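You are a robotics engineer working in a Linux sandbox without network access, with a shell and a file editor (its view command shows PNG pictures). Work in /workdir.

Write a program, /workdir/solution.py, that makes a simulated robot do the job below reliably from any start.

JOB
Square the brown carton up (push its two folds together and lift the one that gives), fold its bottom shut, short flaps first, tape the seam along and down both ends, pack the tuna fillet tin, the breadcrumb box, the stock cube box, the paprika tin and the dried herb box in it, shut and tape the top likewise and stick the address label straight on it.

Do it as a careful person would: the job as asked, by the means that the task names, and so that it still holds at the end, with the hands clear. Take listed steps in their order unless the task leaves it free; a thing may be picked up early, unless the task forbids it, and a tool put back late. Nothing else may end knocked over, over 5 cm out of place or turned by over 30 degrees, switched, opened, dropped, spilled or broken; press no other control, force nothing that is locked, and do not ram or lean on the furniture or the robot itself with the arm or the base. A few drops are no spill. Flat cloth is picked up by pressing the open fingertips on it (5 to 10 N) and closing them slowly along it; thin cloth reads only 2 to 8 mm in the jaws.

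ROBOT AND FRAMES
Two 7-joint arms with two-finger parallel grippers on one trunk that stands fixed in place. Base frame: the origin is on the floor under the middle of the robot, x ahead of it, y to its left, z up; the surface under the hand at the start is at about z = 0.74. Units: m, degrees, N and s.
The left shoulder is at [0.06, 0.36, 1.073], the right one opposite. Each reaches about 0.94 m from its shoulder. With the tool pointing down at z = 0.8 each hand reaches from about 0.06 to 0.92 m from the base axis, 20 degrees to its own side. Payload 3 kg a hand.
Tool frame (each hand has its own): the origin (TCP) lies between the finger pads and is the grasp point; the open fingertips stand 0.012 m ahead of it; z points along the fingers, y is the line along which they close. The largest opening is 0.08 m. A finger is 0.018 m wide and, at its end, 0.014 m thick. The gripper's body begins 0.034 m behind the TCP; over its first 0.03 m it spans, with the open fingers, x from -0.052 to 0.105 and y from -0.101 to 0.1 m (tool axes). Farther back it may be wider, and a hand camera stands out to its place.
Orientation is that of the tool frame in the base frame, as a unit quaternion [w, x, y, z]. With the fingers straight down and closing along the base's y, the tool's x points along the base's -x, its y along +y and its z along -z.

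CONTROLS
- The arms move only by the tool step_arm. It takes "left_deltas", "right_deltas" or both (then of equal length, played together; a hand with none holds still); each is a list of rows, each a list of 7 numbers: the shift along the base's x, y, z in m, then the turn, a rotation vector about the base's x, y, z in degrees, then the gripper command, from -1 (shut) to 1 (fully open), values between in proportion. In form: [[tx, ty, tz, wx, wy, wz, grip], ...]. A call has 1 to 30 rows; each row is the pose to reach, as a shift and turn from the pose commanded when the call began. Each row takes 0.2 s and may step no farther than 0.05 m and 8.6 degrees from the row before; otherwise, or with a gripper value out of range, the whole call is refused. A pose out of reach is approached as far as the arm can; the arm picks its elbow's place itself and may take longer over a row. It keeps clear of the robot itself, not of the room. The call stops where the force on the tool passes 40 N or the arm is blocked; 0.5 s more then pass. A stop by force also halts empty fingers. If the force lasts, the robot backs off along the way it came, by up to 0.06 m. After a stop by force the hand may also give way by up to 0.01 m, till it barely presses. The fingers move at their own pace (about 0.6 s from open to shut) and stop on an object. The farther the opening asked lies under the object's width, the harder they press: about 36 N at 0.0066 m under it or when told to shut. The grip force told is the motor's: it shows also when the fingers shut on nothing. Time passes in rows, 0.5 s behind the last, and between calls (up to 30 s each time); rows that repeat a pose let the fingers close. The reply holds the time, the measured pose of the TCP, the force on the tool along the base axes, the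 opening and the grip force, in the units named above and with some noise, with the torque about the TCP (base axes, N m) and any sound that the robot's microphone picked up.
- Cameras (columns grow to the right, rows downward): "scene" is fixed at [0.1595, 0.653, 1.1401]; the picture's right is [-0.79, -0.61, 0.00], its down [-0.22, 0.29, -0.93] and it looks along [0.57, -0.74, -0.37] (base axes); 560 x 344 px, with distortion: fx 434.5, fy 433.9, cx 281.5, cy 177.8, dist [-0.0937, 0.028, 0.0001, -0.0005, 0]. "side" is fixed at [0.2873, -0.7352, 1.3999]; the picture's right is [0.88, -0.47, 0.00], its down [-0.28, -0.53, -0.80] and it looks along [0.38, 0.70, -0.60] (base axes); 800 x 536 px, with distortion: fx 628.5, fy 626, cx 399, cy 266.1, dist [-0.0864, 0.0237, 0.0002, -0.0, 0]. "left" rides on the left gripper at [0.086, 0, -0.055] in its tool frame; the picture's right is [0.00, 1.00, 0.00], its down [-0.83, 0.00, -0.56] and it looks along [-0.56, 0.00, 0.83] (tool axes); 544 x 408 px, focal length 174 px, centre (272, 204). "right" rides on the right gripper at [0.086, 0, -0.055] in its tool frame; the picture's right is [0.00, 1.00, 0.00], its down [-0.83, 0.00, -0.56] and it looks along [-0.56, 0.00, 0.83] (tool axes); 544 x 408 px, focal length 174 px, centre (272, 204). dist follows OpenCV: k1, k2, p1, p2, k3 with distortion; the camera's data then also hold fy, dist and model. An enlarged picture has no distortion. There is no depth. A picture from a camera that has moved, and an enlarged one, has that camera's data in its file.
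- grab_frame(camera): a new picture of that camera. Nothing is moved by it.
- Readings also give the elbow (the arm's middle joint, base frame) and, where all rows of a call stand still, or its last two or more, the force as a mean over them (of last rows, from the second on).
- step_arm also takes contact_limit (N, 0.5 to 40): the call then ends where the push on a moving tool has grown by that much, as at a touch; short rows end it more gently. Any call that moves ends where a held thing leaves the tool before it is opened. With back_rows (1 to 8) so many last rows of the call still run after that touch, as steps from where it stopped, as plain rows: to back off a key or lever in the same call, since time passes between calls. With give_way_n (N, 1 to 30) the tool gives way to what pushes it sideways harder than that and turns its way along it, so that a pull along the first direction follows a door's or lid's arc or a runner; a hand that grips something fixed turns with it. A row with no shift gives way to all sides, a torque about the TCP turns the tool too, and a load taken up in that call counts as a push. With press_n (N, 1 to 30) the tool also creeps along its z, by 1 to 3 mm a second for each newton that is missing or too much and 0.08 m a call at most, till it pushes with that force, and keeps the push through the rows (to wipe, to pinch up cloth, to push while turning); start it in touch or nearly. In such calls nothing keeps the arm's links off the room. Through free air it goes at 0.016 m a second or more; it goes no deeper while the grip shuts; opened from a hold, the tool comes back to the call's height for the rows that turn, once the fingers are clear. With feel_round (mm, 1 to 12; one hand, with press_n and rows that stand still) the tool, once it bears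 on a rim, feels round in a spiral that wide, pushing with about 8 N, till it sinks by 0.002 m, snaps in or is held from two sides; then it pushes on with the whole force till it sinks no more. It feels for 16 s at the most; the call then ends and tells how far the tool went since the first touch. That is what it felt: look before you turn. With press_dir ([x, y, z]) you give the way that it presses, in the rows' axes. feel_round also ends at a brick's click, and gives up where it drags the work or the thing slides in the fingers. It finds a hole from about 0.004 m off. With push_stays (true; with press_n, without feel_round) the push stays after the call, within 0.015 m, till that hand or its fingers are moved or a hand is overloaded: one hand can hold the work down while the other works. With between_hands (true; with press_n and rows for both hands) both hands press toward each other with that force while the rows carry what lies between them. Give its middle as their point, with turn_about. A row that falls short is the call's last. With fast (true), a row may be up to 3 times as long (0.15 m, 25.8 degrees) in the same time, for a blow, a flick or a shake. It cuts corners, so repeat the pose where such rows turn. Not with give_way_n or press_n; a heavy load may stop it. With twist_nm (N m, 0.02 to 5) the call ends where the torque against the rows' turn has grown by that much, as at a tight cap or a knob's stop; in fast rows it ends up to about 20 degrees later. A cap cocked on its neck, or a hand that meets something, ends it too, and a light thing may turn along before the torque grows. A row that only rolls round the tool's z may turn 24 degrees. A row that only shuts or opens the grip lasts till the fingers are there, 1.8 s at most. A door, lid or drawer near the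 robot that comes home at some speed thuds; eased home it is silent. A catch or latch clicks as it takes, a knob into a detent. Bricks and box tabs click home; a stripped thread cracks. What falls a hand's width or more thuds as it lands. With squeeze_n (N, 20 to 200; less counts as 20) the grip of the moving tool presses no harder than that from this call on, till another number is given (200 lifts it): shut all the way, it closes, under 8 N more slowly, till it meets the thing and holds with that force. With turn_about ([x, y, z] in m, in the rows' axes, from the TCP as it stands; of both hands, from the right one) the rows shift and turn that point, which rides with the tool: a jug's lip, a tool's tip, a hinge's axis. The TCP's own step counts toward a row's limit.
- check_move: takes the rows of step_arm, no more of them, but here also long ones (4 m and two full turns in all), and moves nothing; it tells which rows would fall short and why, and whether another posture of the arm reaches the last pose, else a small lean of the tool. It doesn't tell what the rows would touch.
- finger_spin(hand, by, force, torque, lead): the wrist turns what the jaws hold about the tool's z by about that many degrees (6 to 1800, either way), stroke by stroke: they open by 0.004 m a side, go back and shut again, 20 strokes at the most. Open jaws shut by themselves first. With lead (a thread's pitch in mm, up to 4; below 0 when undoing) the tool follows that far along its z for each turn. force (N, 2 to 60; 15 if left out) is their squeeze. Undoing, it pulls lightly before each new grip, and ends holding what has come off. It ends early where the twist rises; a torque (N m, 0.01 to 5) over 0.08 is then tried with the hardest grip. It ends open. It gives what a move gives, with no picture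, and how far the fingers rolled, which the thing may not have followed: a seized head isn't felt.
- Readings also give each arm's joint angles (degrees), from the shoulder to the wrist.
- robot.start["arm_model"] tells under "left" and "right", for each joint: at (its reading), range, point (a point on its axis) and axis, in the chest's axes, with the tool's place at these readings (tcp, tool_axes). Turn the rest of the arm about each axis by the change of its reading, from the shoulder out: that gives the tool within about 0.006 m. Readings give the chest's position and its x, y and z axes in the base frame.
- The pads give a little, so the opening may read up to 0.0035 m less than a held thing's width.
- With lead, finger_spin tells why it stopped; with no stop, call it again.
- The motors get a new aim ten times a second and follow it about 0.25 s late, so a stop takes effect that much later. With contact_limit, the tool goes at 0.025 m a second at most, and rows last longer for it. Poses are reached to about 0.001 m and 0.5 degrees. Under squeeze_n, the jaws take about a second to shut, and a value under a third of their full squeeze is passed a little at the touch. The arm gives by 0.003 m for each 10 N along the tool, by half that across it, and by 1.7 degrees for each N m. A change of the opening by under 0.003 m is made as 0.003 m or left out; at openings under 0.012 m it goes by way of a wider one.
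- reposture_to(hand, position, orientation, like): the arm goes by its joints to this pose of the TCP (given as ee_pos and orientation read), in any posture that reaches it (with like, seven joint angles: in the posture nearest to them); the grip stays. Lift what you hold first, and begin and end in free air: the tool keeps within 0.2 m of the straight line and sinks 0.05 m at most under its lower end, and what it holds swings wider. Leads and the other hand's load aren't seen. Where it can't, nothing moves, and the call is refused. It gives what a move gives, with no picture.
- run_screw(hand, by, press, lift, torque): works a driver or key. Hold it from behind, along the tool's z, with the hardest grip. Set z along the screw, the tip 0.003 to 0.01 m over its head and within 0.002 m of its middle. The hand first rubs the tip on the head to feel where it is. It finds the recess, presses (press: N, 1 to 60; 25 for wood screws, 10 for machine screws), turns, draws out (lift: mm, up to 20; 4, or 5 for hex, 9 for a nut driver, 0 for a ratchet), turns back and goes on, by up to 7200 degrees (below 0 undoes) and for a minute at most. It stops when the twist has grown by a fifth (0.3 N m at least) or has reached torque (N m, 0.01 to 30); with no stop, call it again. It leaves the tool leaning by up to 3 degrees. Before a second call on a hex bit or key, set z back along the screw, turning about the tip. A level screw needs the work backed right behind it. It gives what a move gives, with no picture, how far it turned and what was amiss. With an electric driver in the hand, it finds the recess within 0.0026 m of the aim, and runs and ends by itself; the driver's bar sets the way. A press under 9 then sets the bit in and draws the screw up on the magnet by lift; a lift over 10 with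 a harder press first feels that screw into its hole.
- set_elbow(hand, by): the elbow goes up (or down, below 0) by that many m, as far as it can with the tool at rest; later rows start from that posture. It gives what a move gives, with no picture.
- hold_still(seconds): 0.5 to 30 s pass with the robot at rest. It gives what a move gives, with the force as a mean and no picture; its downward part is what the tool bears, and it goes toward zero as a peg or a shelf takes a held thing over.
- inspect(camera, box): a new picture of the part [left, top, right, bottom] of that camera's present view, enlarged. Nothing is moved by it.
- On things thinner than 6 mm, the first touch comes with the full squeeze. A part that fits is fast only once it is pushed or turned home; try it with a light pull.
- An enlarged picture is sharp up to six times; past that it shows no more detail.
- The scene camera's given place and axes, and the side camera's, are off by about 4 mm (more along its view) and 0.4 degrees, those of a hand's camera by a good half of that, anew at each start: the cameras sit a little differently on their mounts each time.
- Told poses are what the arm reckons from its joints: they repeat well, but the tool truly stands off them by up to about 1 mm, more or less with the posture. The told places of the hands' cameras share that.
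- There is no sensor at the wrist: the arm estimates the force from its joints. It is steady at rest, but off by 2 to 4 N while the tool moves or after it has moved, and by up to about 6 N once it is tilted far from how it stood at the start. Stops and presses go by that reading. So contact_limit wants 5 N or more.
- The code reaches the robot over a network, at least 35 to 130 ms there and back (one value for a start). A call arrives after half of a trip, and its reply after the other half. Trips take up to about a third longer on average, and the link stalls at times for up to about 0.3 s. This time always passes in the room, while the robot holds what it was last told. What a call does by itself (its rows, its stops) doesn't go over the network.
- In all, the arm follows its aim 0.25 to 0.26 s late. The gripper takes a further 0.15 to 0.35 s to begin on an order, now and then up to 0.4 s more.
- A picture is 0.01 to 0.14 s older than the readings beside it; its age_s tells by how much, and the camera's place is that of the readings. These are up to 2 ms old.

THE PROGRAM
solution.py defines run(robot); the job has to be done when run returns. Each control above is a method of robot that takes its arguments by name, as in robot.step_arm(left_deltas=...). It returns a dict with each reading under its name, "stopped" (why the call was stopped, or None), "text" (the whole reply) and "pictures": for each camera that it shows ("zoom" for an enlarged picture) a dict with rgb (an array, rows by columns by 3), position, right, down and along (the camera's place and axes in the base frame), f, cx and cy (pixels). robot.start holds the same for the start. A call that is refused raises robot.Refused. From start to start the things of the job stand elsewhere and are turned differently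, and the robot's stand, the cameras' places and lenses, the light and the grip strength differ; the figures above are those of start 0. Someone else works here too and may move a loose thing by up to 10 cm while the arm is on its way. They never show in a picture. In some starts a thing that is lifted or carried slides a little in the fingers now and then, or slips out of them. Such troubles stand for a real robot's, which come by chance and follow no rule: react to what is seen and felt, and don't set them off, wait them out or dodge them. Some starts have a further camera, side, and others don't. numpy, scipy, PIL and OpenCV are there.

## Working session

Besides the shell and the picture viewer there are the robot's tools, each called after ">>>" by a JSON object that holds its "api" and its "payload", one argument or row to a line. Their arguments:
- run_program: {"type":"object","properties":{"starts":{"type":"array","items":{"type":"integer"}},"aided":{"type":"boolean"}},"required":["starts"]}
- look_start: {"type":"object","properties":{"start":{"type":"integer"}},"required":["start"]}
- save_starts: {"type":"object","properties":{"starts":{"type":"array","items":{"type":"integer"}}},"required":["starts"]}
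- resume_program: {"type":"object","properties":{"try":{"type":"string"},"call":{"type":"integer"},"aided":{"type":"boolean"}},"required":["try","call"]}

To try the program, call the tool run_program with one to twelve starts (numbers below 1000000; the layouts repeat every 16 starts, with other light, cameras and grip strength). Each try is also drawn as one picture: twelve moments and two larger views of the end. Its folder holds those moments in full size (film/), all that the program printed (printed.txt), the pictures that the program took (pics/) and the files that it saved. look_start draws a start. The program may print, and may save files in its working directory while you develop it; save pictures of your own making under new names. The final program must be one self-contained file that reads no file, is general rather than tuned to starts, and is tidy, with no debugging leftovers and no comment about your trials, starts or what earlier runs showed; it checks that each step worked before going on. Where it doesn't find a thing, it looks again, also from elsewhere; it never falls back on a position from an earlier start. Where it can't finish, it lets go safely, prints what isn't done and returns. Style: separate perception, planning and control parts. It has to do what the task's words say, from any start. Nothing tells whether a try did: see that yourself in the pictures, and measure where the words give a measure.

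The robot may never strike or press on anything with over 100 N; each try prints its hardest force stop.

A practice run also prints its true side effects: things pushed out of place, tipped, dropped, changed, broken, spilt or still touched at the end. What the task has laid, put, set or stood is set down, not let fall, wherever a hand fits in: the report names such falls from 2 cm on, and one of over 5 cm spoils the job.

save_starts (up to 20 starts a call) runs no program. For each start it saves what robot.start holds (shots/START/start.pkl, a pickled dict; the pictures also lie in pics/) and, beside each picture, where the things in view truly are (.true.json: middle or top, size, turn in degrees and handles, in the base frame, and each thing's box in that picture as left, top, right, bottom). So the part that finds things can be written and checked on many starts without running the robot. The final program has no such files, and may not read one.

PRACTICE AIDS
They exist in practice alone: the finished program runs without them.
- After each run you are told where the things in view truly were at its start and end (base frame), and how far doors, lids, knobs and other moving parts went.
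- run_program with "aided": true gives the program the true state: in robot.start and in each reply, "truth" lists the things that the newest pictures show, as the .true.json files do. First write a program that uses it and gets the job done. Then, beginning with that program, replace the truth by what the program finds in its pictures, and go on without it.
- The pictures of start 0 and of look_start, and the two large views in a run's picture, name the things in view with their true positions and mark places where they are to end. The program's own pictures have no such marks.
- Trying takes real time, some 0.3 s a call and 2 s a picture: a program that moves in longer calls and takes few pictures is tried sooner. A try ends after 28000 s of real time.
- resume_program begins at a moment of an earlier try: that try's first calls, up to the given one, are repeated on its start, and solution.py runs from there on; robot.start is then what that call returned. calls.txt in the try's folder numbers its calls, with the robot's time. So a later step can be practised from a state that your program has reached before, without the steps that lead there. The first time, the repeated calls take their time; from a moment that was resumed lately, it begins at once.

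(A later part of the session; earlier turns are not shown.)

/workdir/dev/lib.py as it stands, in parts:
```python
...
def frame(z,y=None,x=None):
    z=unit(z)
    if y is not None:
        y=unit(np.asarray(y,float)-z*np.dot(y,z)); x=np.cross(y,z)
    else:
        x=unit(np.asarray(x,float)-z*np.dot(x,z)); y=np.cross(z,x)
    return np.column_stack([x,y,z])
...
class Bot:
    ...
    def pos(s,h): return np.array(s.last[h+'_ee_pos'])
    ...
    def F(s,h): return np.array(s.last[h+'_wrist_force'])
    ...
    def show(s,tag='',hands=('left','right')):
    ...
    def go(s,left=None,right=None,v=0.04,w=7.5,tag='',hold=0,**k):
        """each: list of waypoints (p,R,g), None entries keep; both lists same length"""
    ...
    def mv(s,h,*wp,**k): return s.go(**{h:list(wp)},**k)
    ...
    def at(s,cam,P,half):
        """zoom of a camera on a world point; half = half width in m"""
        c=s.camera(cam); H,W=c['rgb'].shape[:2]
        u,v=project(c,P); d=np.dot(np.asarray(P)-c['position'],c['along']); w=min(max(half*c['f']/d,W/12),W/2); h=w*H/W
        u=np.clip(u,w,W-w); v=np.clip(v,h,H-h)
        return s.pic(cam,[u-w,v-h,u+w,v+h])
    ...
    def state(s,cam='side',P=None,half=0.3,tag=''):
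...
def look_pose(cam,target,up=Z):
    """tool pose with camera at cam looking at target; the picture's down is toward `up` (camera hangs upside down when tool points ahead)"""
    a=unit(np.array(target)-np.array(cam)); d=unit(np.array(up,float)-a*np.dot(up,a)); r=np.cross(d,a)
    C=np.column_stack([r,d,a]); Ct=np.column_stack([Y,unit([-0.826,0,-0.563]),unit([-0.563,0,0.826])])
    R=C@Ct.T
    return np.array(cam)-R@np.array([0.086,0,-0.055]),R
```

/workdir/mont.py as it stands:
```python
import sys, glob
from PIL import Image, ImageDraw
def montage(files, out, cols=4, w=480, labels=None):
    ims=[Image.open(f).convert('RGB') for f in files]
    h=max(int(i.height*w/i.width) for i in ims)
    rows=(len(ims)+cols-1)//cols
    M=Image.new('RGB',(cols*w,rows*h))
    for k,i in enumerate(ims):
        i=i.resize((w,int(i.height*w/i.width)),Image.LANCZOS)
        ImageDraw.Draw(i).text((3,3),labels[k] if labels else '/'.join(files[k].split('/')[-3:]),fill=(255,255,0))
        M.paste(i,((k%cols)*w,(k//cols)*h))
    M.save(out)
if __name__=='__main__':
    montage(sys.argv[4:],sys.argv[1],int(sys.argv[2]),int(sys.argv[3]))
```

>>> {"api": "run_program", "payload": {
  "starts": [0],
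  "aided": true
}}

```text
start 0: the program ran to its end; ended at 30 s after 23 calls; force stops 0; side effects: rk carton right is still touched; rk carton left is still touched; picture: runs/005_start0/film.png
truly, at the start (base frame, m): brown carton middle [0.739, -0.123, 0.744], turned -105.0 degrees; tuna fillet tin middle [0.571, 0.208, 0.753], turned 135.0 degrees; brown carton inside top [0.701, -0.113, 0.82], turned -105.0 degrees; breadcrumb box middle [0.733, 0.211, 0.756], turned 93.0 degrees; stock cube box middle [0.557, 0.097, 0.752], turned -92.0 degrees; paprika tin middle [0.637, 0.083, 0.755], turned -93.0 degrees; dried herb box middle [0.75, 0.07, 0.753], turned -89.0 degrees; address label middle [0.843, 0.168, 0.815], turned -107.0 degrees; brown carton back bottom flap middle [0.621, -0.247, 0.753], turned to 0.0 degrees (shut 90.0, open 0.0); brown carton right bottom flap middle [0.616, -0.282, 0.746], turned to -0.0 degrees (shut 90.0, open 0.0); brown carton front bottom flap middle [0.658, -0.102, 0.744], turned to 0.0 degrees (shut 90.0, open 0.0); slim hot pepper tuna can middle [0.605, 0.363, 0.768], turned -65.0 degrees; brown carton left bottom flap middle [0.671, -0.069, 0.75], turned to 0.0 degrees (shut 90.0, open 0.0); brown carton back wall middle [0.702, -0.268, 0.753], turned to 178.0 degrees (shut 90.0, open 0.0); brown carton right wall middle [0.693, -0.302, 0.746], turned to 2.0 degrees (shut 90.0, open 0.0); slim sweet corn tuna can middle [0.605, 0.445, 0.768], turned -125.0 degrees
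truly, at the end (base frame, m): brown carton middle [0.667, -0.151, 0.761], turned -91.0 degrees; tuna fillet tin middle [0.571, 0.208, 0.753], turned 135.0 degrees; brown carton inside top [0.628, -0.138, 0.837], turned -91.0 degrees; breadcrumb box middle [0.733, 0.211, 0.756], turned 93.0 degrees; stock cube box middle [0.557, 0.097, 0.752], turned -92.0 degrees; paprika tin middle [0.637, 0.083, 0.755], turned -93.0 degrees; dried herb box middle [0.75, 0.07, 0.753], turned -89.0 degrees; address label middle [0.843, 0.168, 0.815], turned -107.0 degrees; brown carton left wall middle [0.668, -0.116, 0.762], turned to 2.0 degrees (shut 90.0, open 0.0); brown carton right wall middle [0.663, -0.334, 0.793], turned to 2.0 degrees (shut 90.0, open 0.0); brown carton right bottom flap middle [0.583, -0.332, 0.793], turned to -0.0 degrees (shut 90.0, open 0.0); brown carton left top flap middle [0.748, -0.117, 0.762], turned to 0.0 degrees (shut 90.0, open 0.0); brown carton left bottom flap middle [0.588, -0.114, 0.762], turned to 0.0 degrees (shut 90.0, open 0.0); brown carton right top flap middle [0.743, -0.335, 0.793], turned to -0.0 degrees (shut 90.0, open 0.0); brown carton back wall middle [0.664, -0.298, 0.794], turned to 178.0 degrees (shut 90.0, open 0.0); brown carton back bottom flap middle [0.58, -0.296, 0.794], turned to 0.0 degrees (shut 90.0, open 0.0)
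truly, parts that move: brown carton back bottom flap turns from 90 (shut) to 0 (open) degrees: 0 at the start, 0 to 0 on the way, 0 at the end; brown carton right bottom flap turns from 90 (shut) to 0 (open) degrees: -0 at the start, -0 to -0 on the way, -0 at the end; brown carton front bottom flap turns from 90 (shut) to 0 (open) degrees: 0 at the start, 0 to 0.1 on the way, 0.1 at the end; brown carton left bottom flap turns from 90 (shut) to 0 (open) degrees: 0 at the start, 0 to 0 on the way, 0 at the end; brown carton back wall turns from 90 (shut) to 0 (open) degrees: 178 at the start, 178 to 178 on the way, 178 at the end; brown carton right wall turns from 90 (shut) to 0 (open) degrees: 2 at the start, 2 to 2 on the way, 2 at the end; brown carton left wall turns from 90 (shut) to 0 (open) degrees: 2 at the start, 2 to 2 on the way, 2 at the end; brown carton back top flap turns from 90 (shut) to 0 (open) degrees: 0 at the start, 0 to 0 on the way, 0 at the end
526] F[1.  1.1 2.7] T[-0.07  0.17  0.02] o0.05 g0.2 ERR 4mm 0.4deg
[9] t=15.7 l in |l p[ 0.6681 -0.0408  0.757 ] F[-0.7  1.4  0.9] T[-0.22 -0.22  0.05] o0.05 g0.1
[10] t=17.1  |r p[ 0.6596 -0.4382  0.7529] F[ 0.9 -1.1  0.7] T[ 0.22  0.18 -0.06] o0.05 g0.1 ERR 4mm 0.4deg
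[11] t=18.3  |r p[ 0.6602 -0.4355  0.7529] F[ 0.  -0.4 -0.8] T[ 0.16  0.1  -0.09] o0.05 g0.1 ERR 4mm 0.4deg
[12] t=19.5  |r p[ 0.6594 -0.4324  0.7531] F[ 0.3 -0.8  0.4] T[ 0.23  0.11 -0.13] o0.05 g0.1 ERR 4mm 0.4deg
[13] t=20.6  |r p[ 0.6602 -0.4294  0.7528] F[-1.1 -0.6  0.8] T[ 0.22 -0.02 -0.07] o0.05 g0.1 ERR 4mm 0.4deg
[14] t=21.8  |r p[ 0.6607 -0.4275  0.7529] F[-0.1 -3.8  0.3] T[0.24 0.03 0.  ] o0.05 g0.3 ERR 4mm 0.4deg
[15] t=23.0  |r p[ 0.6598 -0.4262  0.7532] F[ 0.4 -7.  -0.3] T[ 0.28  0.08 -0.05] o0.05 g0.1 ERR 5mm 0.5deg
[16] t=24.2  |r p[ 0.6602 -0.4247  0.7532] F[ 0.6 -9.2 -0.6] T[ 0.25  0.14 -0.06] o0.05 g0.4 ERR 7mm 0.5deg
[16] t=24.2  |l p[ 0.6693 -0.0367  0.7568] F[-0.2  8.6  0.1] T[-0.09 -0.2  -0.02] o0.05 g0.1 ERR 4mm 0.4deg |r p[ 0.6602 -0.4247  0.7532] F[ 0.6 -9.2 -0.6] T[ 0.25  0.14 -0.06] o0.05 g0.4 ERR 7mm 0.5deg
    STATE  BaBoF=0 BaW=178 C[0.666, -0.157, 0.744] yaw-91.0 tilt0 LBoF=0 LTF=0 LW=2 RBoF=-0 RTF=-0 RW=2
[18] t=26.0  |r p[ 0.6604 -0.4232  0.7685] F[-1.4 -8.8 -1.2] T[ 0.03 -0.08 -0.04] o0.05 g0.2 ERR 7mm 0.5deg
[18] t=26.0  |l p[ 0.6694 -0.0359  0.7565] F[-0.5 10.2  0.3] T[-0.08 -0.2  -0.04] o0.05 g0.1 ERR 4mm 0.4deg |r p[ 0.6604 -0.4232  0.7685] F[-1.4 -8.8 -1.2] T[ 0.03 -0.08 -0.04] o0.05 g0.2 ERR 7mm 0.5deg
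    STATE  BaBoF=0 BaW=178 C[0.667, -0.156, 0.748] yaw-91.0 tilt2 LBoF=0 LTF=0 LW=2 RBoF=-0 RTF=-0 RW=2
[20] t=27.8  |r p[ 0.6603 -0.4206  0.7869] F[ -1.1 -12.7  -0.3] T[ 0.16 -0.07 -0.06] o0.05 g0.1 ERR 7mm 0.6deg
[20] t=27.8  |l p[ 0.6694 -0.0349  0.7567] F[-0.7 12.6  0.5] T[-0.08 -0.24 -0.14] o0.05 g0.2 ERR 5mm 0.5deg |r p[ 0.6603 -0.4206  0.7869] F[ -1.1 -12.7  -0.3] T[ 0.16 -0.07 -0.06] o0.05 g0.1 ERR 7mm 0.6deg
    STATE  BaBoF=0 BaW=178 C[0.667, -0.155, 0.754] yaw-91.0 tilt5 LBoF=0 LTF=0 LW=2 RBoF=-0 RTF=-0 RW=2
[22] t=30.1  |r p[ 0.6608 -0.4149  0.8119] F[  0.4 -17.6   1.6] T[-0.05  0.23  0.13] o0.05 g0.1 ERR 10mm 0.7deg
[22] t=30.1  |l p[ 0.6701 -0.0323  0.7565] F[-0.3 17.5  0.7] T[-0.02 -0.19 -0.17] o0.05 g0.1 ERR 8mm 0.6deg |r p[ 0.6608 -0.4149  0.8119] F[  0.4 -17.6   1.6] T[-0.05  0.23  0.13] o0.05 g0.1 ERR 10mm 0.7deg
    STATE  BaBoF=0 BaW=178 C[0.667, -0.151, 0.761] yaw-91.0 tilt9 LBoF=0 LTF=0 LW=2 RBoF=-0 RTF=-0 RW=2
25.22655153274536
```

```bash
cd /workdir && cat runs/005_start0/calls.txt | head -8; cat > solution.py <<'E'
import sys; sys.path.insert(0,'/workdir/dev')
from lib import *
def run(robot):
    b=Bot(robot); t0=time.time()
    b.state('side')
    t=b.truth['brown carton']; c=np.array(t['centre']); c[2]=0.742; a=np.radians(t['yaw']); u=np.array([np.cos(a),np.sin(a),0]); w=np.cross(Z,u)
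    for P,h,s in ((c+u*0.26,'right',1),(c-u*0.11,'left',-1)):
        T=P-w*0.04+Z*0.005
        b.mv(h,look_pose(T-w*0.2+Z*0.2,T,Z))
        R=frame(w*0.8-Z*0.6-s*u*0.3,x=-Z)
        cam=T-w*0.17+Z*0.035+s*u*0.06
        b.mv(h,(cam-R@np.array([0.086,0,-0.055]),R))
        b.at(h,T,0.03); b.at(h,T,0.09)
        b.mv(h,(b.pos(h)+Z*0.15,))
    b.at('side',c+u*0.26,0.06)
E
```

```text
1 2.5 s step_arm
2 4.9 s step_arm
3 7.2 s step_arm
4 8.4 s step_arm
5 8.4 s inspect
6 11.7 s step_arm
7 13.0 s step_arm
8 14.2 s step_arm
```

>>> {"api": "resume_program", "payload": {
  "try": "005_start0",
  "call": 4,
  "aided": true
}}

```text
start 0: the program ran to its end; ended at 24 s after 12 calls; force stops 0; side effects: none; picture: runs/006_start0/film.png
truly, at the start (base frame, m): brown carton middle [0.739, -0.123, 0.744], turned -105.0 degrees; tuna fillet tin middle [0.571, 0.208, 0.753], turned 135.0 degrees; brown carton inside top [0.701, -0.113, 0.82], turned -105.0 degrees; breadcrumb box middle [0.733, 0.211, 0.756], turned 93.0 degrees; stock cube box middle [0.557, 0.097, 0.752], turned -92.0 degrees; paprika tin middle [0.637, 0.083, 0.755], turned -93.0 degrees; dried herb box middle [0.75, 0.07, 0.753], turned -89.0 degrees; address label middle [0.843, 0.168, 0.815], turned -107.0 degrees; brown carton back bottom flap middle [0.621, -0.247, 0.753], turned to 0.0 degrees (shut 90.0, open 0.0); brown carton right bottom flap middle [0.616, -0.282, 0.746], turned to -0.0 degrees (shut 90.0, open 0.0); brown carton front bottom flap middle [0.658, -0.102, 0.744], turned to 0.0 degrees (shut 90.0, open 0.0); slim hot pepper tuna can middle [0.605, 0.363, 0.768], turned -65.0 degrees; brown carton left bottom flap middle [0.671, -0.069, 0.75],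 turned to 0.0 degrees (shut 90.0, open 0.0); brown carton back wall middle [0.702, -0.268, 0.753], turned to 178.0 degrees (shut 90.0, open 0.0); brown carton right wall middle [0.693, -0.302, 0.746], turned to 2.0 degrees (shut 90.0, open 0.0); slim sweet corn tuna can middle [0.605, 0.445, 0.768], turned -125.0 degrees
truly, at the end (base frame, m): brown carton middle [0.666, -0.161, 0.744], turned -91.0 degrees; tuna fillet tin middle [0.571, 0.208, 0.753], turned 135.0 degrees; brown carton inside top [0.626, -0.161, 0.82], turned -91.0 degrees; breadcrumb box middle [0.733, 0.211, 0.756], turned 93.0 degrees; stock cube box middle [0.557, 0.097, 0.752], turned -92.0 degrees; paprika tin middle [0.637, 0.083, 0.755], turned -93.0 degrees; dried herb box middle [0.75, 0.07, 0.753], turned -89.0 degrees; address label middle [0.843, 0.168, 0.815], turned -107.0 degrees; brown carton left bottom flap middle [0.586, -0.125, 0.75], turned to 0.0 degrees (shut 90.0, open 0.0); brown carton right bottom flap middle [0.582, -0.345, 0.746], turned to -0.0 degrees (shut 90.0, open 0.0); brown carton back bottom flap middle [0.579, -0.31, 0.753], turned to 0.0 degrees (shut 90.0, open 0.0); brown carton front bottom flap middle [0.582, -0.16, 0.744], turned to 0.1 degrees (shut 90.0, open 0.0); brown carton left wall middle [0.666, -0.126, 0.75], turned to 2.0 degrees (shut 90.0, open 0.0); brown carton right wall middle [0.662, -0.346, 0.746], turned to 2.0 degrees (shut 90.0, open 0.0); brown carton back wall middle [0.663, -0.311, 0.753], turned to 178.0 degrees (shut 90.0, open 0.0); red tape gun middle [0.737, -0.535, 0.769], turned 0.0 degrees
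truly, parts that move: brown carton back bottom flap turns from 90 (shut) to 0 (open) degrees: 0 at the start, 0 to 0 on the way, 0 at the end; brown carton right bottom flap turns from 90 (shut) to 0 (open) degrees: -0 at the start, -0 to -0 on the way, -0 at the end; brown carton front bottom flap turns from 90 (shut) to 0 (open) degrees: 0 at the start, 0 to 0.1 on the way, 0.1 at the end; brown carton left bottom flap turns from 90 (shut) to 0 (open) degrees: 0 at the start, 0 to 0 on the way, 0 at the end; brown carton back wall turns from 90 (shut) to 0 (open) degrees: 178 at the start, 178 to 178 on the way, 178 at the end; brown carton right wall turns from 90 (shut) to 0 (open) degrees: 2 at the start, 2 to 2 on the way, 2 at the end; brown carton left wall turns from 90 (shut) to 0 (open) degrees: 2 at the start, 2 to 2 on the way, 2 at the end; brown carton back top flap turns from 90 (shut) to 0 (open) degrees: 0 at the start, 0 to 0 on the way, 0 at the end
    STATE  BaBoF=0 BaTF=0 BaW=178 C[0.666, -0.161, 0.744] yaw-91.0 tilt0 FBoF=0 FTF=0 LW=2 RBoF=-0 RW=2
[2] t=11.0  |r p[ 0.517  -0.4179  0.909 ] F[ 0.7  2.  -1.2] T[-0.12  0.17  0.  ] o0.0799 g0.0
[3] t=14.2  |r p[ 0.5397 -0.4455  0.8214] F[ 1.4  2.4 -0.2] T[-0.18  0.05 -0.18] o0.0799 g0.0
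[6] t=15.7  |r p[ 0.5401 -0.4455  0.9719] F[ 0.5  1.4 -0.7] T[-0.03  0.08 -0.27] o0.0799 g0.0
[7] t=17.9  |l p[ 0.5218 -0.0487  0.9085] F[-0.3  0.  -0.6] T[-0.08 -0.19  0.03] o0.0799 g0.1
[8] t=22.2  |l p[ 0.5472 -0.0231  0.8216] F[-0.8 -3.5 -2.7] T[ 0.1  -0.79  0.43] o0.0799 g0.1
[11] t=23.7  |l p[ 0.5473 -0.0235  0.9725] F[ 0.2 -3.4 -1.8] T[ 0.09 -0.56  0.3 ] o0.0799 g0.0
```

```bash
cd /workdir && python3 mont.py v/a.png 3 640 $(ls runs/006_start0/pics/*_zoom.png)
```

```text
(no output)
```

View /workdir/v/a.png

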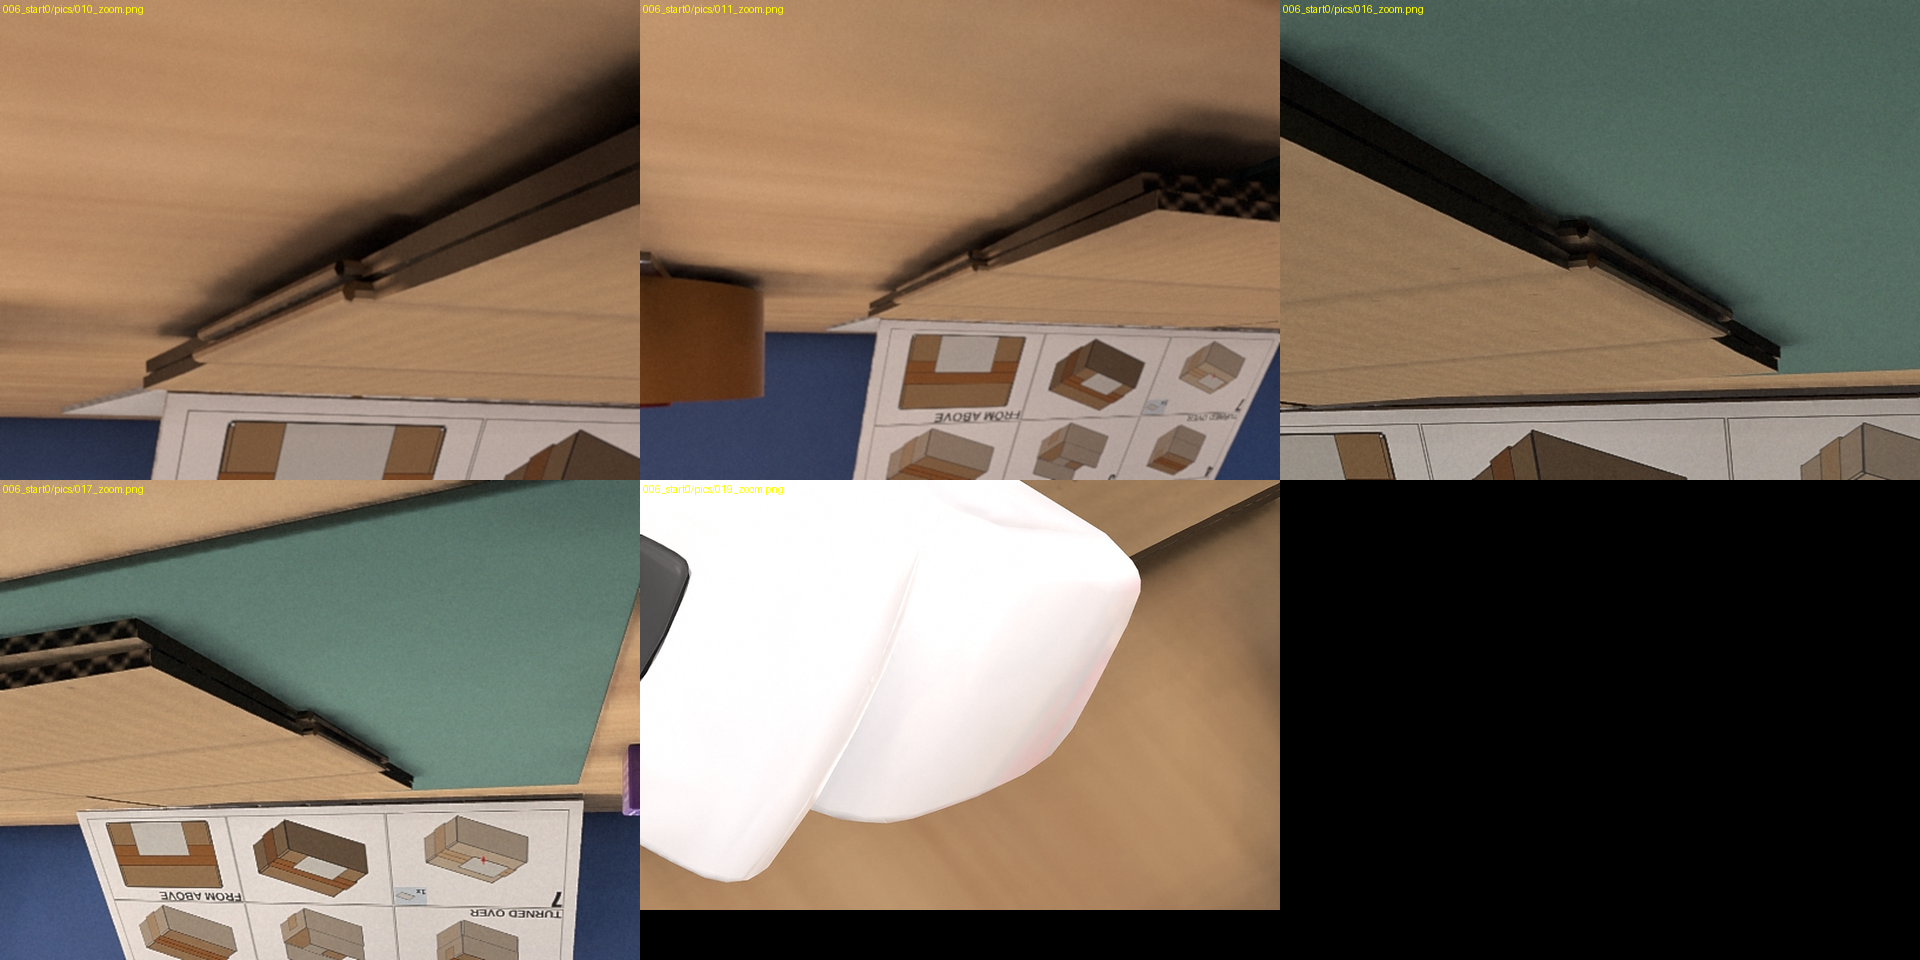

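```bash
cd /workdir && cat > solution.py <<'E'
import sys; sys.path.insert(0,'/workdir/dev')
from lib import *
def run(robot):
    b=Bot(robot); t0=time.time()
    b.state('side')
    t=b.truth['brown carton']; c=np.array(t['centre']); c[2]=0.742; a=np.radians(t['yaw']); u=np.array([np.cos(a),np.sin(a),0]); w=np.cross(Z,u)
    def tool(side,tilt,cam=1):  # side +1: right hand; camera outward
        z=-Z*np.cos(np.radians(tilt))-side*u*np.sin(np.radians(tilt))
        return frame(z,x=side*u*cam)
    def tcp(edge,R): # inner edge of the fingertip
        return edge-R@np.array([-0.009,0,0.012])
    RL=tool(-1,0); RR=tool(1,0)
    pl=tcp(c-u*(0.11+0.012)+Z*0.001,RL); pr=tcp(c+u*(0.26+0.015)+Z*0.001,RR)
    b.verbose=False
    b.go((pl+Z*0.12,RL,0.04),(pr+Z*0.12,RR,0.04),tag='above')
    b.go((pl+Z*0.01,),(pr+Z*0.01,),tag='down')
    b.go((pl,),(pr,),v=0.004,tag='down')
    b.mv('left',(pl+u*0.012,),v=0.004,tag='l in',hold=2)
    for i in range(14):
        b.mv('right',(pr-u*(0.014+0.003*i),),v=0.004,hold=2)
        b.show()
        if -np.dot(b.F('right'),-u)>15: b.state('scene',c+u*0.07,0.3)
        if np.dot(b.F('right'),u)>33 or b.last['stopped']: break
    print(time.time()-t0)
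E
```

```text
(no output)
```

>>> {"api": "resume_program", "payload": {
  "try": "005_start0",
  "call": 4,
  "aided": true
}}

```text
start 0: the program ran to its end; ended at 32 s after 26 calls; force stops 0; side effects: rk carton is still touched; rk carton right is still touched; rk carton back is still touched; rk carton left is still touched; picture: runs/007_start0/film.png
truly, at the start (base frame, m): brown carton middle [0.739, -0.123, 0.744], turned -105.0 degrees; tuna fillet tin middle [0.571, 0.208, 0.753], turned 135.0 degrees; brown carton inside top [0.701, -0.113, 0.82], turned -105.0 degrees; breadcrumb box middle [0.733, 0.211, 0.756], turned 93.0 degrees; stock cube box middle [0.557, 0.097, 0.752], turned -92.0 degrees; paprika tin middle [0.637, 0.083, 0.755], turned -93.0 degrees; dried herb box middle [0.75, 0.07, 0.753], turned -89.0 degrees; address label middle [0.843, 0.168, 0.815], turned -107.0 degrees; brown carton back bottom flap middle [0.621, -0.247, 0.753], turned to 0.0 degrees (shut 90.0, open 0.0); brown carton right bottom flap middle [0.616, -0.282, 0.746], turned to -0.0 degrees (shut 90.0, open 0.0); brown carton front bottom flap middle [0.658, -0.102, 0.744], turned to 0.0 degrees (shut 90.0, open 0.0); slim hot pepper tuna can middle [0.605, 0.363, 0.768], turned -65.0 degrees; brown carton left bottom flap middle [0.671, -0.069, 0.75], turned to 0.0 degrees (shut 90.0, open 0.0); brown carton back wall middle [0.702, -0.268, 0.753], turned to 178.0 degrees (shut 90.0, open 0.0); brown carton right wall middle [0.693, -0.302, 0.746], turned to 2.0 degrees (shut 90.0, open 0.0); slim sweet corn tuna can middle [0.605, 0.445, 0.768], turned -125.0 degrees
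truly, at the end (base frame, m): brown carton middle [0.669, -0.145, 0.744], turned -92.0 degrees; tuna fillet tin middle [0.571, 0.208, 0.753], turned 135.0 degrees; brown carton inside top [0.63, -0.144, 0.82], turned -92.0 degrees; breadcrumb box middle [0.733, 0.211, 0.756], turned 93.0 degrees; stock cube box middle [0.557, 0.097, 0.752], turned -92.0 degrees; paprika tin middle [0.637, 0.083, 0.755], turned -93.0 degrees; dried herb box middle [0.75, 0.07, 0.753], turned -89.0 degrees; address label middle [0.843, 0.168, 0.815], turned -107.0 degrees; brown carton left wall middle [0.67, -0.11, 0.75], turned to 2.2 degrees (shut 90.0, open 0.0); brown carton right wall middle [0.664, -0.33, 0.747], turned to 2.2 degrees (shut 90.0, open 0.0); brown carton left top flap middle [0.75, -0.112, 0.75], turned to 0.0 degrees (shut 90.0, open 0.0); brown carton left bottom flap middle [0.59, -0.108, 0.75], turned to 0.0 degrees (shut 90.0, open 0.0); brown carton right bottom flap middle [0.584, -0.328, 0.747], turned to -0.0 degrees (shut 90.0, open 0.0); brown carton right top flap middle [0.744, -0.332, 0.747], turned to -0.0 degrees (shut 90.0, open 0.0); brown carton back wall middle [0.665, -0.295, 0.753], turned to 177.8 degrees (shut 90.0, open 0.0); brown carton back bottom flap middle [0.581, -0.293, 0.753], turned to 0.0 degrees (shut 90.0, open 0.0)
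truly, parts that move: brown carton back bottom flap turns from 90 (shut) to 0 (open) degrees: 0 at the start, 0 to 0 on the way, 0 at the end; brown carton right bottom flap turns from 90 (shut) to 0 (open) degrees: -0 at the start, -0 to -0 on the way, -0 at the end; brown carton front bottom flap turns from 90 (shut) to 0 (open) degrees: 0 at the start, 0 to 0.1 on the way, 0.1 at the end; brown carton left bottom flap turns from 90 (shut) to 0 (open) degrees: 0 at the start, 0 to 0 on the way, 0 at the end; brown carton back wall turns from 90 (shut) to 0 (open) degrees: 178 at the start, 177.8 to 178 on the way, 177.8 at the end; brown carton right wall turns from 90 (shut) to 0 (open) degrees: 2 at the start, 2 to 2.2 on the way, 2.2 at the end; brown carton left wall turns from 90 (shut) to 0 (open) degrees: 2 at the start, 2 to 2.2 on the way, 2.2 at the end; brown carton back top flap turns from 90 (shut) to 0 (open) degrees: 0 at the start, 0 to 0 on the way, 0 at the end
 6mm 0.3deg
[11] t=23.4  |l p[ 0.6692 -0.0368  0.7552] F[ 0.7 13.9  2.2] T[-0.02  0.02 -0.29] o0.04 g0.5 ERR 5mm 0.6deg |r p[ 0.6615 -0.423   0.7556] F[  0.2 -15.5  -0.8] T[0.14 0.05 0.16] o0.04 g0.0 ERR 7mm 0.3deg
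    STATE  BaBoF=0 BaW=178 C[0.667, -0.155, 0.744] yaw-91.0 tilt0 LBoF=0 LTF=0 LW=2 RBoF=-0 RTF=-0 RW=2
[13] t=24.6  |l p[ 0.6699 -0.0352  0.7552] F[-0.8 16.4  2.3] T[-0.03 -0.12 -0.33] o0.04 g0.3 ERR 7mm 0.6deg |r p[ 0.6616 -0.4212  0.7559] F[  1.2 -19.   -0.8] T[0.15 0.14 0.16] o0.04 g0.0 ERR 8mm 0.4deg
    STATE  BaBoF=0 BaW=178 C[0.667, -0.154, 0.744] yaw-91.0 tilt0 LBoF=0 LTF=0 LW=2 RBoF=-0 RTF=-0 RW=2
[15] t=25.9  |l p[ 0.6708 -0.0335  0.7553] F[ 1.2 18.3  1.5] T[-0.01 -0.05 -0.28] o0.04 g0.2 ERR 9mm 0.6deg |r p[ 0.6614 -0.4196  0.756 ] F[  0.3 -20.9   0.1] T[0.1  0.06 0.1 ] o0.04 g0.0 ERR 10mm 0.6deg
    STATE  BaBoF=0 BaW=178 C[0.668, -0.152, 0.744] yaw-91.0 tilt0 LBoF=0 LTF=0 LW=2 RBoF=-0 RTF=-0 RW=2
[17] t=27.1  |l p[ 0.671  -0.0327  0.7554] F[ 1.4 20.   2.2] T[ 0.06 -0.04 -0.22] o0.04 g0.0 ERR 10mm 0.7deg |r p[ 0.6622 -0.4188  0.7557] F[  0.  -23.5   0.2] T[0.07 0.05 0.19] o0.04 g0.2 ERR 12mm 0.6deg
    STATE  BaBoF=0 BaW=178 C[0.668, -0.151, 0.744] yaw-91.0 tilt0 LBoF=0 LTF=0 LW=2 RBoF=-0 RTF=-0 RW=2
[19] t=28.4  |l p[ 0.6714 -0.0313  0.7551] F[ 0.5 23.5  3.6] T[-0.11 -0.13 -0.32] o0.04 g0.7 ERR 11mm 0.7deg |r p[ 0.6621 -0.4173  0.7561] F[  0.1 -26.2  -0.1] T[0.06 0.07 0.23] o0.04 g0.1 ERR 13mm 0.7deg
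    STATE  BaBoF=0 BaW=178 C[0.668, -0.15, 0.744] yaw-91.0 tilt0 LBoF=0 LTF=0 LW=2 RBoF=-0 RTF=-0 RW=2
[21] t=29.6  |l p[ 0.6721 -0.0299  0.7551] F[-0.1 26.5  3.3] T[-0.03 -0.11 -0.4 ] o0.04 g0.4 ERR 13mm 0.9deg |r p[ 0.6621 -0.4158  0.7558] F[  0.3 -29.5   0.2] T[0.02 0.07 0.25] o0.04 g0.0 ERR 15mm 0.7deg
    STATE  BaBoF=0 BaW=178 C[0.669, -0.148, 0.744] yaw-91.0 tilt0 LBoF=0 LTF=0 LW=2 RBoF=-0 RTF=-0 RW=2
[23] t=30.9  |l p[ 0.6723 -0.0284  0.7551] F[-0.1 28.9  3.8] T[ 0.15 -0.05 -0.41] o0.04 g0.5 ERR 14mm 1.1deg |r p[ 0.6617 -0.4141  0.756 ] F[  0.8 -32.6   0.8] T[0.05 0.13 0.24] o0.04 g0.0 ERR 16mm 0.8deg
    STATE  BaBoF=0 BaW=178 C[0.669, -0.147, 0.744] yaw-92.0 tilt0 LBoF=0 LTF=0 LW=2 RBoF=-0 RTF=-0 RW=2
[25] t=32.1  |l p[ 0.6726 -0.0271  0.7552] F[-0.6 32.3  4.7] T[ 0.09 -0.14 -0.48] o0.04 g0.1 ERR 16mm 1.2deg |r p[ 0.6622 -0.4129  0.7561] F[  0.8 -35.    0.8] T[-0.04  0.12  0.29] o0.04 g0.0 ERR 18mm 1.0deg
    STATE  BaBoF=0 BaW=178 C[0.669, -0.145, 0.744] yaw-92.0 tilt0 LBoF=0 LTF=0 LW=2 RBoF=-0 RTF=-0 RW=2
27.599526166915894
```

```bash
cd /workdir && cat >> dev/lib.py <<'E'
def carton(b,cam='side'):
    b.state(cam)
    t=b.truth['brown carton']; c=np.array(t['centre']); c[2]=0.742; a=np.radians(t['yaw']); u=np.array([np.cos(a),np.sin(a),0]); w=np.cross(Z,u)
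    return c,u,w
E
cat > solution.py <<'E'
import sys; sys.path.insert(0,'/workdir/dev')
from lib import *
def run(robot):
    b=Bot(robot); t0=time.time()
    c,u,w=carton(b)
    def tool(side,tilt,cam=1):  # side +1: right hand; camera outward
        z=-Z*np.cos(np.radians(tilt))-side*u*np.sin(np.radians(tilt))
        return frame(z,x=side*u*cam)
    def tcp(edge,R): # inner edge of the fingertip
        return edge-R@np.array([-0.009,0,0.012])
    b.verbose=False; first=True
    for tl,hl,tr,hr in ((10,0.0035,22,0.0087),(10,0.0035,0,0.001),(12,0.0035,12,0.004),(10,0.0035,22,0.0105)):
        print('VAR',tl,hl,tr,hr)
        RL=tool(-1,tl); RR=tool(1,tr)
        pl=tcp(c-u*(0.11+0.012)+Z*hl,RL); pr=tcp(c+u*(0.26+0.015)+Z*hr,RR)
        if first: b.go((pl+Z*0.12,RL,0.04),(pr+Z*0.12,RR,0.04),tag='above')
        first=False
        b.go((pl+Z*0.01,RL),(pr+Z*0.01,RR),tag='down')
        b.go((pl,),(pr,),v=0.004,tag='down')
        b.go((pl+u*0.012,),(pr-u*0.015,),v=0.004,hold=2); b.show()
        for d in (0.008,0.014,0.018):
            b.go((pl+u*(0.012+d),),(pr-u*(0.015+d),),v=0.002,hold=5); b.show()
            b.state('scene',c+u*0.07,0.3)
            if abs(b.truth['brown carton right wall']['now'])>5: 
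                b.at('side',c+u*0.26,0.1); return
        b.go((pl,),(pr,),v=0.004)
        c,u,w=carton(b,'scene')
E
```

```text
(no output)
```

>>> {"api": "resume_program", "payload": {
  "try": "005_start0",
  "call": 4,
  "aided": true
}}

```text
start 0: the program ran to its end; ended at 68 s after 46 calls; force stops 0; side effects: rk gun is still touched; picture: runs/008_start0/film.png
truly, at the start (base frame, m): brown carton middle [0.739, -0.123, 0.744], turned -105.0 degrees; tuna fillet tin middle [0.571, 0.208, 0.753], turned 135.0 degrees; brown carton inside top [0.701, -0.113, 0.82], turned -105.0 degrees; breadcrumb box middle [0.733, 0.211, 0.756], turned 93.0 degrees; stock cube box middle [0.557, 0.097, 0.752], turned -92.0 degrees; paprika tin middle [0.637, 0.083, 0.755], turned -93.0 degrees; dried herb box middle [0.75, 0.07, 0.753], turned -89.0 degrees; address label middle [0.843, 0.168, 0.815], turned -107.0 degrees; brown carton back bottom flap middle [0.621, -0.247, 0.753], turned to 0.0 degrees (shut 90.0, open 0.0); brown carton right bottom flap middle [0.616, -0.282, 0.746], turned to -0.0 degrees (shut 90.0, open 0.0); brown carton front bottom flap middle [0.658, -0.102, 0.744], turned to 0.0 degrees (shut 90.0, open 0.0); slim hot pepper tuna can middle [0.605, 0.363, 0.768], turned -65.0 degrees; brown carton left bottom flap middle [0.671, -0.069, 0.75], turned to 0.0 degrees (shut 90.0, open 0.0); brown carton back wall middle [0.702, -0.268, 0.753], turned to 178.0 degrees (shut 90.0, open 0.0); brown carton right wall middle [0.693, -0.302, 0.746], turned to 2.0 degrees (shut 90.0, open 0.0); slim sweet corn tuna can middle [0.605, 0.445, 0.768], turned -125.0 degrees
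truly, at the end (base frame, m): brown carton middle [0.666, -0.184, 0.744], turned -91.0 degrees; tuna fillet tin middle [0.571, 0.208, 0.753], turned 135.0 degrees; brown carton inside top [0.627, -0.183, 0.82], turned -91.0 degrees; breadcrumb box middle [0.733, 0.211, 0.756], turned 93.0 degrees; stock cube box middle [0.557, 0.097, 0.752], turned -92.0 degrees; paprika tin middle [0.637, 0.083, 0.755], turned -93.0 degrees; dried herb box middle [0.75, 0.07, 0.753], turned -89.0 degrees; address label middle [0.843, 0.168, 0.815], turned -107.0 degrees; brown carton right wall middle [0.662, -0.37, 0.746], turned to 2.0 degrees (shut 90.0, open 0.0); brown carton left wall middle [0.667, -0.149, 0.75], turned to 2.0 degrees (shut 90.0, open 0.0); brown carton right top flap middle [0.742, -0.371, 0.746], turned to 0.0 degrees (shut 90.0, open 0.0); brown carton right bottom flap middle [0.582, -0.368, 0.746], turned to 0.0 degrees (shut 90.0, open 0.0); brown carton back wall middle [0.663, -0.334, 0.753], turned to 178.0 degrees (shut 90.0, open 0.0); brown carton left bottom flap middle [0.587, -0.147, 0.75], turned to 0.0 degrees (shut 90.0, open 0.0); brown carton left top flap middle [0.747, -0.151, 0.75], turned to 0.0 degrees (shut 90.0, open 0.0); red tape gun middle [0.741, -0.545, 0.769], turned -14.0 degrees
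truly, parts that move: brown carton back bottom flap turns from 90 (shut) to 0 (open) degrees: 0 at the start, 0 to 0 on the way, 0 at the end; brown carton right bottom flap turns from 90 (shut) to 0 (open) degrees: -0 at the start, -0 to -0 on the way, 0 at the end; brown carton front bottom flap turns from 90 (shut) to 0 (open) degrees: 0 at the start, 0 to 0.1 on the way, 0.1 at the end; brown carton left bottom flap turns from 90 (shut) to 0 (open) degrees: 0 at the start, 0 to 0 on the way, 0 at the end; brown carton back wall turns from 90 (shut) to 0 (open) degrees: 178 at the start, 177.7 to 178 on the way, 178 at the end; brown carton right wall turns from 90 (shut) to 0 (open) degrees: 2 at the start, 2 to 2.3 on the way, 2 at the end; brown carton left wall turns from 90 (shut) to 0 (open) degrees: 2 at the start, 2 to 2.3 on the way, 2 at the end; brown carton back top flap turns from 90 (shut) to 0 (open) degrees: 0 at the start, 0 to 0 on the way, 0 at the end
[-0.19 -0.31 -0.04] o0.04 g0.0 ERR 6mm 0.3deg |r p[ 0.6609 -0.4462  0.7566] F[  0.9 -14.1  -0.9] T[-0.07  0.24  0.03] o0.04 g0.1 ERR 7mm 0.5deg
    STATE  BaW=178 C[0.666, -0.177, 0.744] yaw-91.0 tilt0 LBoF=0 LTF=0 LW=2 RBoF=0 RTF=-0 RW=2 red tape gun[0.738, -0.529, 0.769] yaw-7.0 tilt0
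[30] t=50.2  |l p[ 0.6695 -0.0572  0.756 ] F[-1.9 25.3  4.9] T[-0.04 -0.28 -0.17] o0.04 g0.1 ERR 12mm 0.6deg |r p[ 0.6608 -0.4466  0.7576] F[  0.  -24.9  -2.1] T[-0.13  0.21  0.11] o0.04 g0.1 ERR 13mm 0.8deg
    STATE  BaW=178 C[0.667, -0.177, 0.744] yaw-91.0 tilt0 LBoF=0 LTF=0 LW=2 RBoF=0 RTF=-0 RW=2 red tape gun[0.738, -0.529, 0.769] yaw-7.0 tilt0
[32] t=52.3  |l p[ 0.6713 -0.0578  0.7559] F[-2.1 33.7  4.3] T[-0.06 -0.21 -0.36] o0.04 g0.1 ERR 16mm 0.9deg |r p[ 0.6611 -0.4468  0.758 ] F[ -0.2 -32.7  -1.3] T[-0.22  0.21  0.05] o0.04 g0.1 ERR 18mm 1.1deg
    STATE  BaW=178 C[0.669, -0.178, 0.744] yaw-92.0 tilt0 LBoF=0 LTF=0 LW=2 RBoF=0 RTF=-0 RW=2 red tape gun[0.738, -0.529, 0.769] yaw-7.0 tilt0
    STATE  BaW=178 C[0.665, -0.177, 0.744] yaw-91.0 tilt0 LBoF=0 LTF=0 LW=2 RBoF=0 RTF=-0 RW=2 red tape gun[0.74, -0.542, 0.769] yaw-7.0 tilt0
VAR 10 0.0035 22 0.0105
[38] t=58.7  |l p[ 0.667  -0.056   0.7561] F[-0.2  1.  -0.6] T[-0.17 -0.21  0.19] o0.04 g0.0 |r p[ 0.6615 -0.4507  0.7638] F[ 0.3 -0.9  6.3] T[-0.33 -0.34 -0.17] o0.04 g0.0 ERR 4mm 0.9deg
[39] t=61.1  |l p[ 0.6685 -0.059   0.7572] F[-2.  11.1  3.6] T[-0.11 -0.26 -0.16] o0.04 g0.1 ERR 5mm 0.4deg |r p[ 0.6613 -0.4463  0.7638] F[-0.6 -7.   5. ] T[ 0.03  0.02 -0.11] o0.04 g0.1 ERR 6mm 0.3deg
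    STATE  BaW=178 C[0.666, -0.179, 0.744] yaw-91.0 tilt0 LBoF=0 LTF=0 LW=2 RBoF=0 RTF=-0 RW=2 red tape gun[0.739, -0.532, 0.769] yaw-13.0 tilt0
[41] t=63.3  |l p[ 0.6703 -0.0621  0.7576] F[-2.1 17.9  6.3] T[-0.11 -0.11 -0.36] o0.04 g0.0 ERR 9mm 0.7deg |r p[ 0.6619 -0.4429  0.7659] F[ -0.7 -12.    7.7] T[-0.04  0.03 -0.04] o0.04 g0.3 ERR 9mm 0.6deg
    STATE  BaW=178 C[0.667, -0.182, 0.744] yaw-92.0 tilt0 LBoF=0 LTF=0 LW=2 RBoF=0 RTF=-0 RW=2 red tape gun[0.739, -0.531, 0.769] yaw-13.0 tilt0
[43] t=65.4  |l p[ 0.6705 -0.064   0.7586] F[-1.3 21.6  6.5] T[-0.18  0.   -0.35] o0.04 g0.0 ERR 11mm 0.7deg |r p[ 0.6623 -0.4402  0.7669] F[  0.2 -16.1   8.9] T[-0.01  0.11  0.01] o0.04 g0.0 ERR 11mm 0.9deg
    STATE  BaTF=0 BaW=178 C[0.668, -0.184, 0.745] yaw-92.0 tilt1 LBoF=0 LTF=0 LW=2 RBoF=0 RTF=-0 RW=2
    STATE  BaW=178 C[0.666, -0.184, 0.744] yaw-91.0 tilt0 LBoF=0 LTF=0 LW=2 RBoF=0 RTF=0 RW=2 red tape gun[0.741, -0.545, 0.769] yaw-14.0 tilt0
```

```bash
cd /workdir && cut -c1-200 runs/008_start0/printed.txt | grep -v STATE | head -16
```

```text
VAR 10 0.0035 22 0.0087
[5] t=17.3  |l p[ 0.6678 -0.0406  0.7565] F[-1.2  0.5 -0.8] T[-0.18 -0.22  0.07] o0.04 g0.1 |r p[ 0.6654 -0.436   0.7679] F[-0.3 -3.  16.5] T[-1.32 -0.5  -0.22] o0.04 g0.1 ERR 11mm 3.1deg
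[6] t=19.7  |l p[ 0.6675 -0.0485  0.7569] F[-0.8  1.7 -0.6] T[-0.12 -0.17  0.03] o0.04 g0.0 |r p[ 0.6658 -0.4302  0.7676] F[-1.  -5.4 16.4] T[-1.36 -0.52 -0.21] o0.04 g0.0 ERR 11mm 3.2deg
[8] t=21.9  |l p[ 0.6693 -0.0504  0.7576] F[-0.6 10.2  2.7] T[-0.21 -0.18 -0.18] o0.04 g0.1 ERR 4mm 0.2deg |r p[ 0.6653 -0.4265  0.7678] F[ -1.9 -10.6  15.6] T[-1.32 -0.06 -0.09] o0.04 g0.0 ERR 12mm 2
[10] t=24.0  |l p[ 0.6691 -0.055   0.7581] F[-0.7  9.3  4.2] T[-0.19 -0.24 -0.13] o0.04 g0.1 ERR 4mm 0.2deg |r p[ 0.6655 -0.4199  0.7685] F[-0.2 -7.2 16.2] T[-1.12  0.08  0.  ] o0.04 g0.0 ERR 12mm 2.7
VAR 10 0.0035 0 0.001
[16] t=31.4  |l p[ 0.6682 -0.0542  0.7563] F[0.1 0.3 0.2] T[-0.1  -0.18  0.04] o0.04 g0.1 |r p[ 0.6612 -0.4445  0.7558] F[ 0.1 -2.6 -0.4] T[0.34 0.   0.  ] o0.04 g0.2
[17] t=33.7  |l p[ 0.6702 -0.0565  0.7564] F[-1.  16.   0.9] T[-0.17 -0.07 -0.16] o0.04 g0.7 ERR 6mm 0.6deg |r p[ 0.6612 -0.4441  0.7561] F[  0.5 -14.7   0.7] T[ 0.08  0.03 -0.13] o0.04 g0.7 ERR 8mm 0
[19] t=36.0  |l p[ 0.6714 -0.057   0.7565] F[-2.9 26.9  3.8] T[ 0.03 -0.13 -0.29] o0.04 g0.2 ERR 12mm 0.8deg |r p[ 0.661  -0.4444  0.7561] F[  0.4 -26.6   1.2] T[ 0.04  0.06 -0.06] o0.04 g0.1 ERR 14mm
[21] t=38.0  |l p[ 0.6723 -0.0571  0.7564] F[-2.1 33.6  5. ] T[ 0.15 -0.2  -0.46] o0.04 g0.7 ERR 16mm 1.2deg |r p[ 0.6607 -0.4441  0.7564] F[ -0.2 -34.    1.4] T[ 0.    0.02 -0.1 ] o0.04 g0.2 ERR 18mm
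VAR 12 0.0035 12 0.004
[27] t=45.6  |l p[ 0.6669 -0.054   0.7559] F[-0.8  4.1  2.5] T[-0.26 -0.19  0.08] o0.04 g0.1 |r p[ 0.6607 -0.4468  0.7565] F[0.6 0.3 0.9] T[-0.01  0.15 -0.05] o0.04 g0.1
[28] t=48.0  |l p[ 0.6684 -0.0565  0.756 ] F[-1.4 15.7  2.5] T[-0.19 -0.31 -0.04] o0.04 g0.0 ERR 6mm 0.3deg |r p[ 0.6609 -0.4462  0.7566] F[  0.9 -14.1  -0.9] T[-0.07  0.24  0.03] o0.04 g0.1 ERR 7mm 0
[30] t=50.2  |l p[ 0.6695 -0.0572  0.756 ] F[-1.9 25.3  4.9] T[-0.04 -0.28 -0.17] o0.04 g0.1 ERR 12mm 0.6deg |r p[ 0.6608 -0.4466  0.7576] F[  0.  -24.9  -2.1] T[-0.13  0.21  0.11] o0.04 g0.1 ERR 13mm
[32] t=52.3  |l p[ 0.6713 -0.0578  0.7559] F[-2.1 33.7  4.3] T[-0.06 -0.21 -0.36] o0.04 g0.1 ERR 16mm 0.9deg |r p[ 0.6611 -0.4468  0.758 ] F[ -0.2 -32.7  -1.3] T[-0.22  0.21  0.05] o0.04 g0.1 ERR 18mm
VAR 10 0.0035 22 0.0105
```

```bash
cd /workdir && cat > solution.py <<'E'
import sys; sys.path.insert(0,'/workdir/dev')
from lib import *
def run(robot):
    b=Bot(robot); t0=time.time()
    c,u,w=carton(b)
    def tool(side,tilt,cam=1):  # side +1: right hand; camera outward
        z=-Z*np.cos(np.radians(tilt))-side*u*np.sin(np.radians(tilt))
        return frame(z,x=side*u*cam)
    def tcp(edge,R,cam=1): # inner edge of the fingertip
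        return edge-R@np.array([-0.009*cam,0,0.012])
    b.verbose=False; first=True
    for tl,hl,tr,hr in ((7,0.002,20,0.0065),(7,0.002,20,0.0085),(7,0.002,20,0.0105)):
        print('VAR',tl,hl,tr,hr)
        RL=tool(-1,tl); RR=tool(1,tr,-1)
        pl=tcp(c-u*(0.11+0.012)+Z*hl,RL); pr=tcp(c+u*(0.26+0.015)+Z*hr,RR,-1)
        if first: b.go((pl+Z*0.12,RL,0.04),(pr+Z*0.12,RR,0.04),tag='above')
        first=False
        b.go((pl+Z*0.01,RL),(pr+Z*0.01,RR),tag='down')
        b.go((pl,),(pr,),v=0.004,tag='down')
        b.go((pl+u*0.012,),(pr-u*0.015,),v=0.004,hold=2)
        for d in (0.010,0.018):
            b.go((pl+u*(0.012+d),),(pr-u*(0.015+d),),v=0.002,hold=5); b.show()
            b.state('scene',c+u*0.07,0.3)
            if abs(b.truth['brown carton right wall']['now'])>5: 
                b.at('side',c+u*0.26,0.1); return
        b.at('right',c+u*0.26,0.02); b.at('left',c-u*0.11,0.02)
        b.go((pl,),(pr,),v=0.004)
        c,u,w=carton(b,'scene')
E
```

```text
(no output)
```

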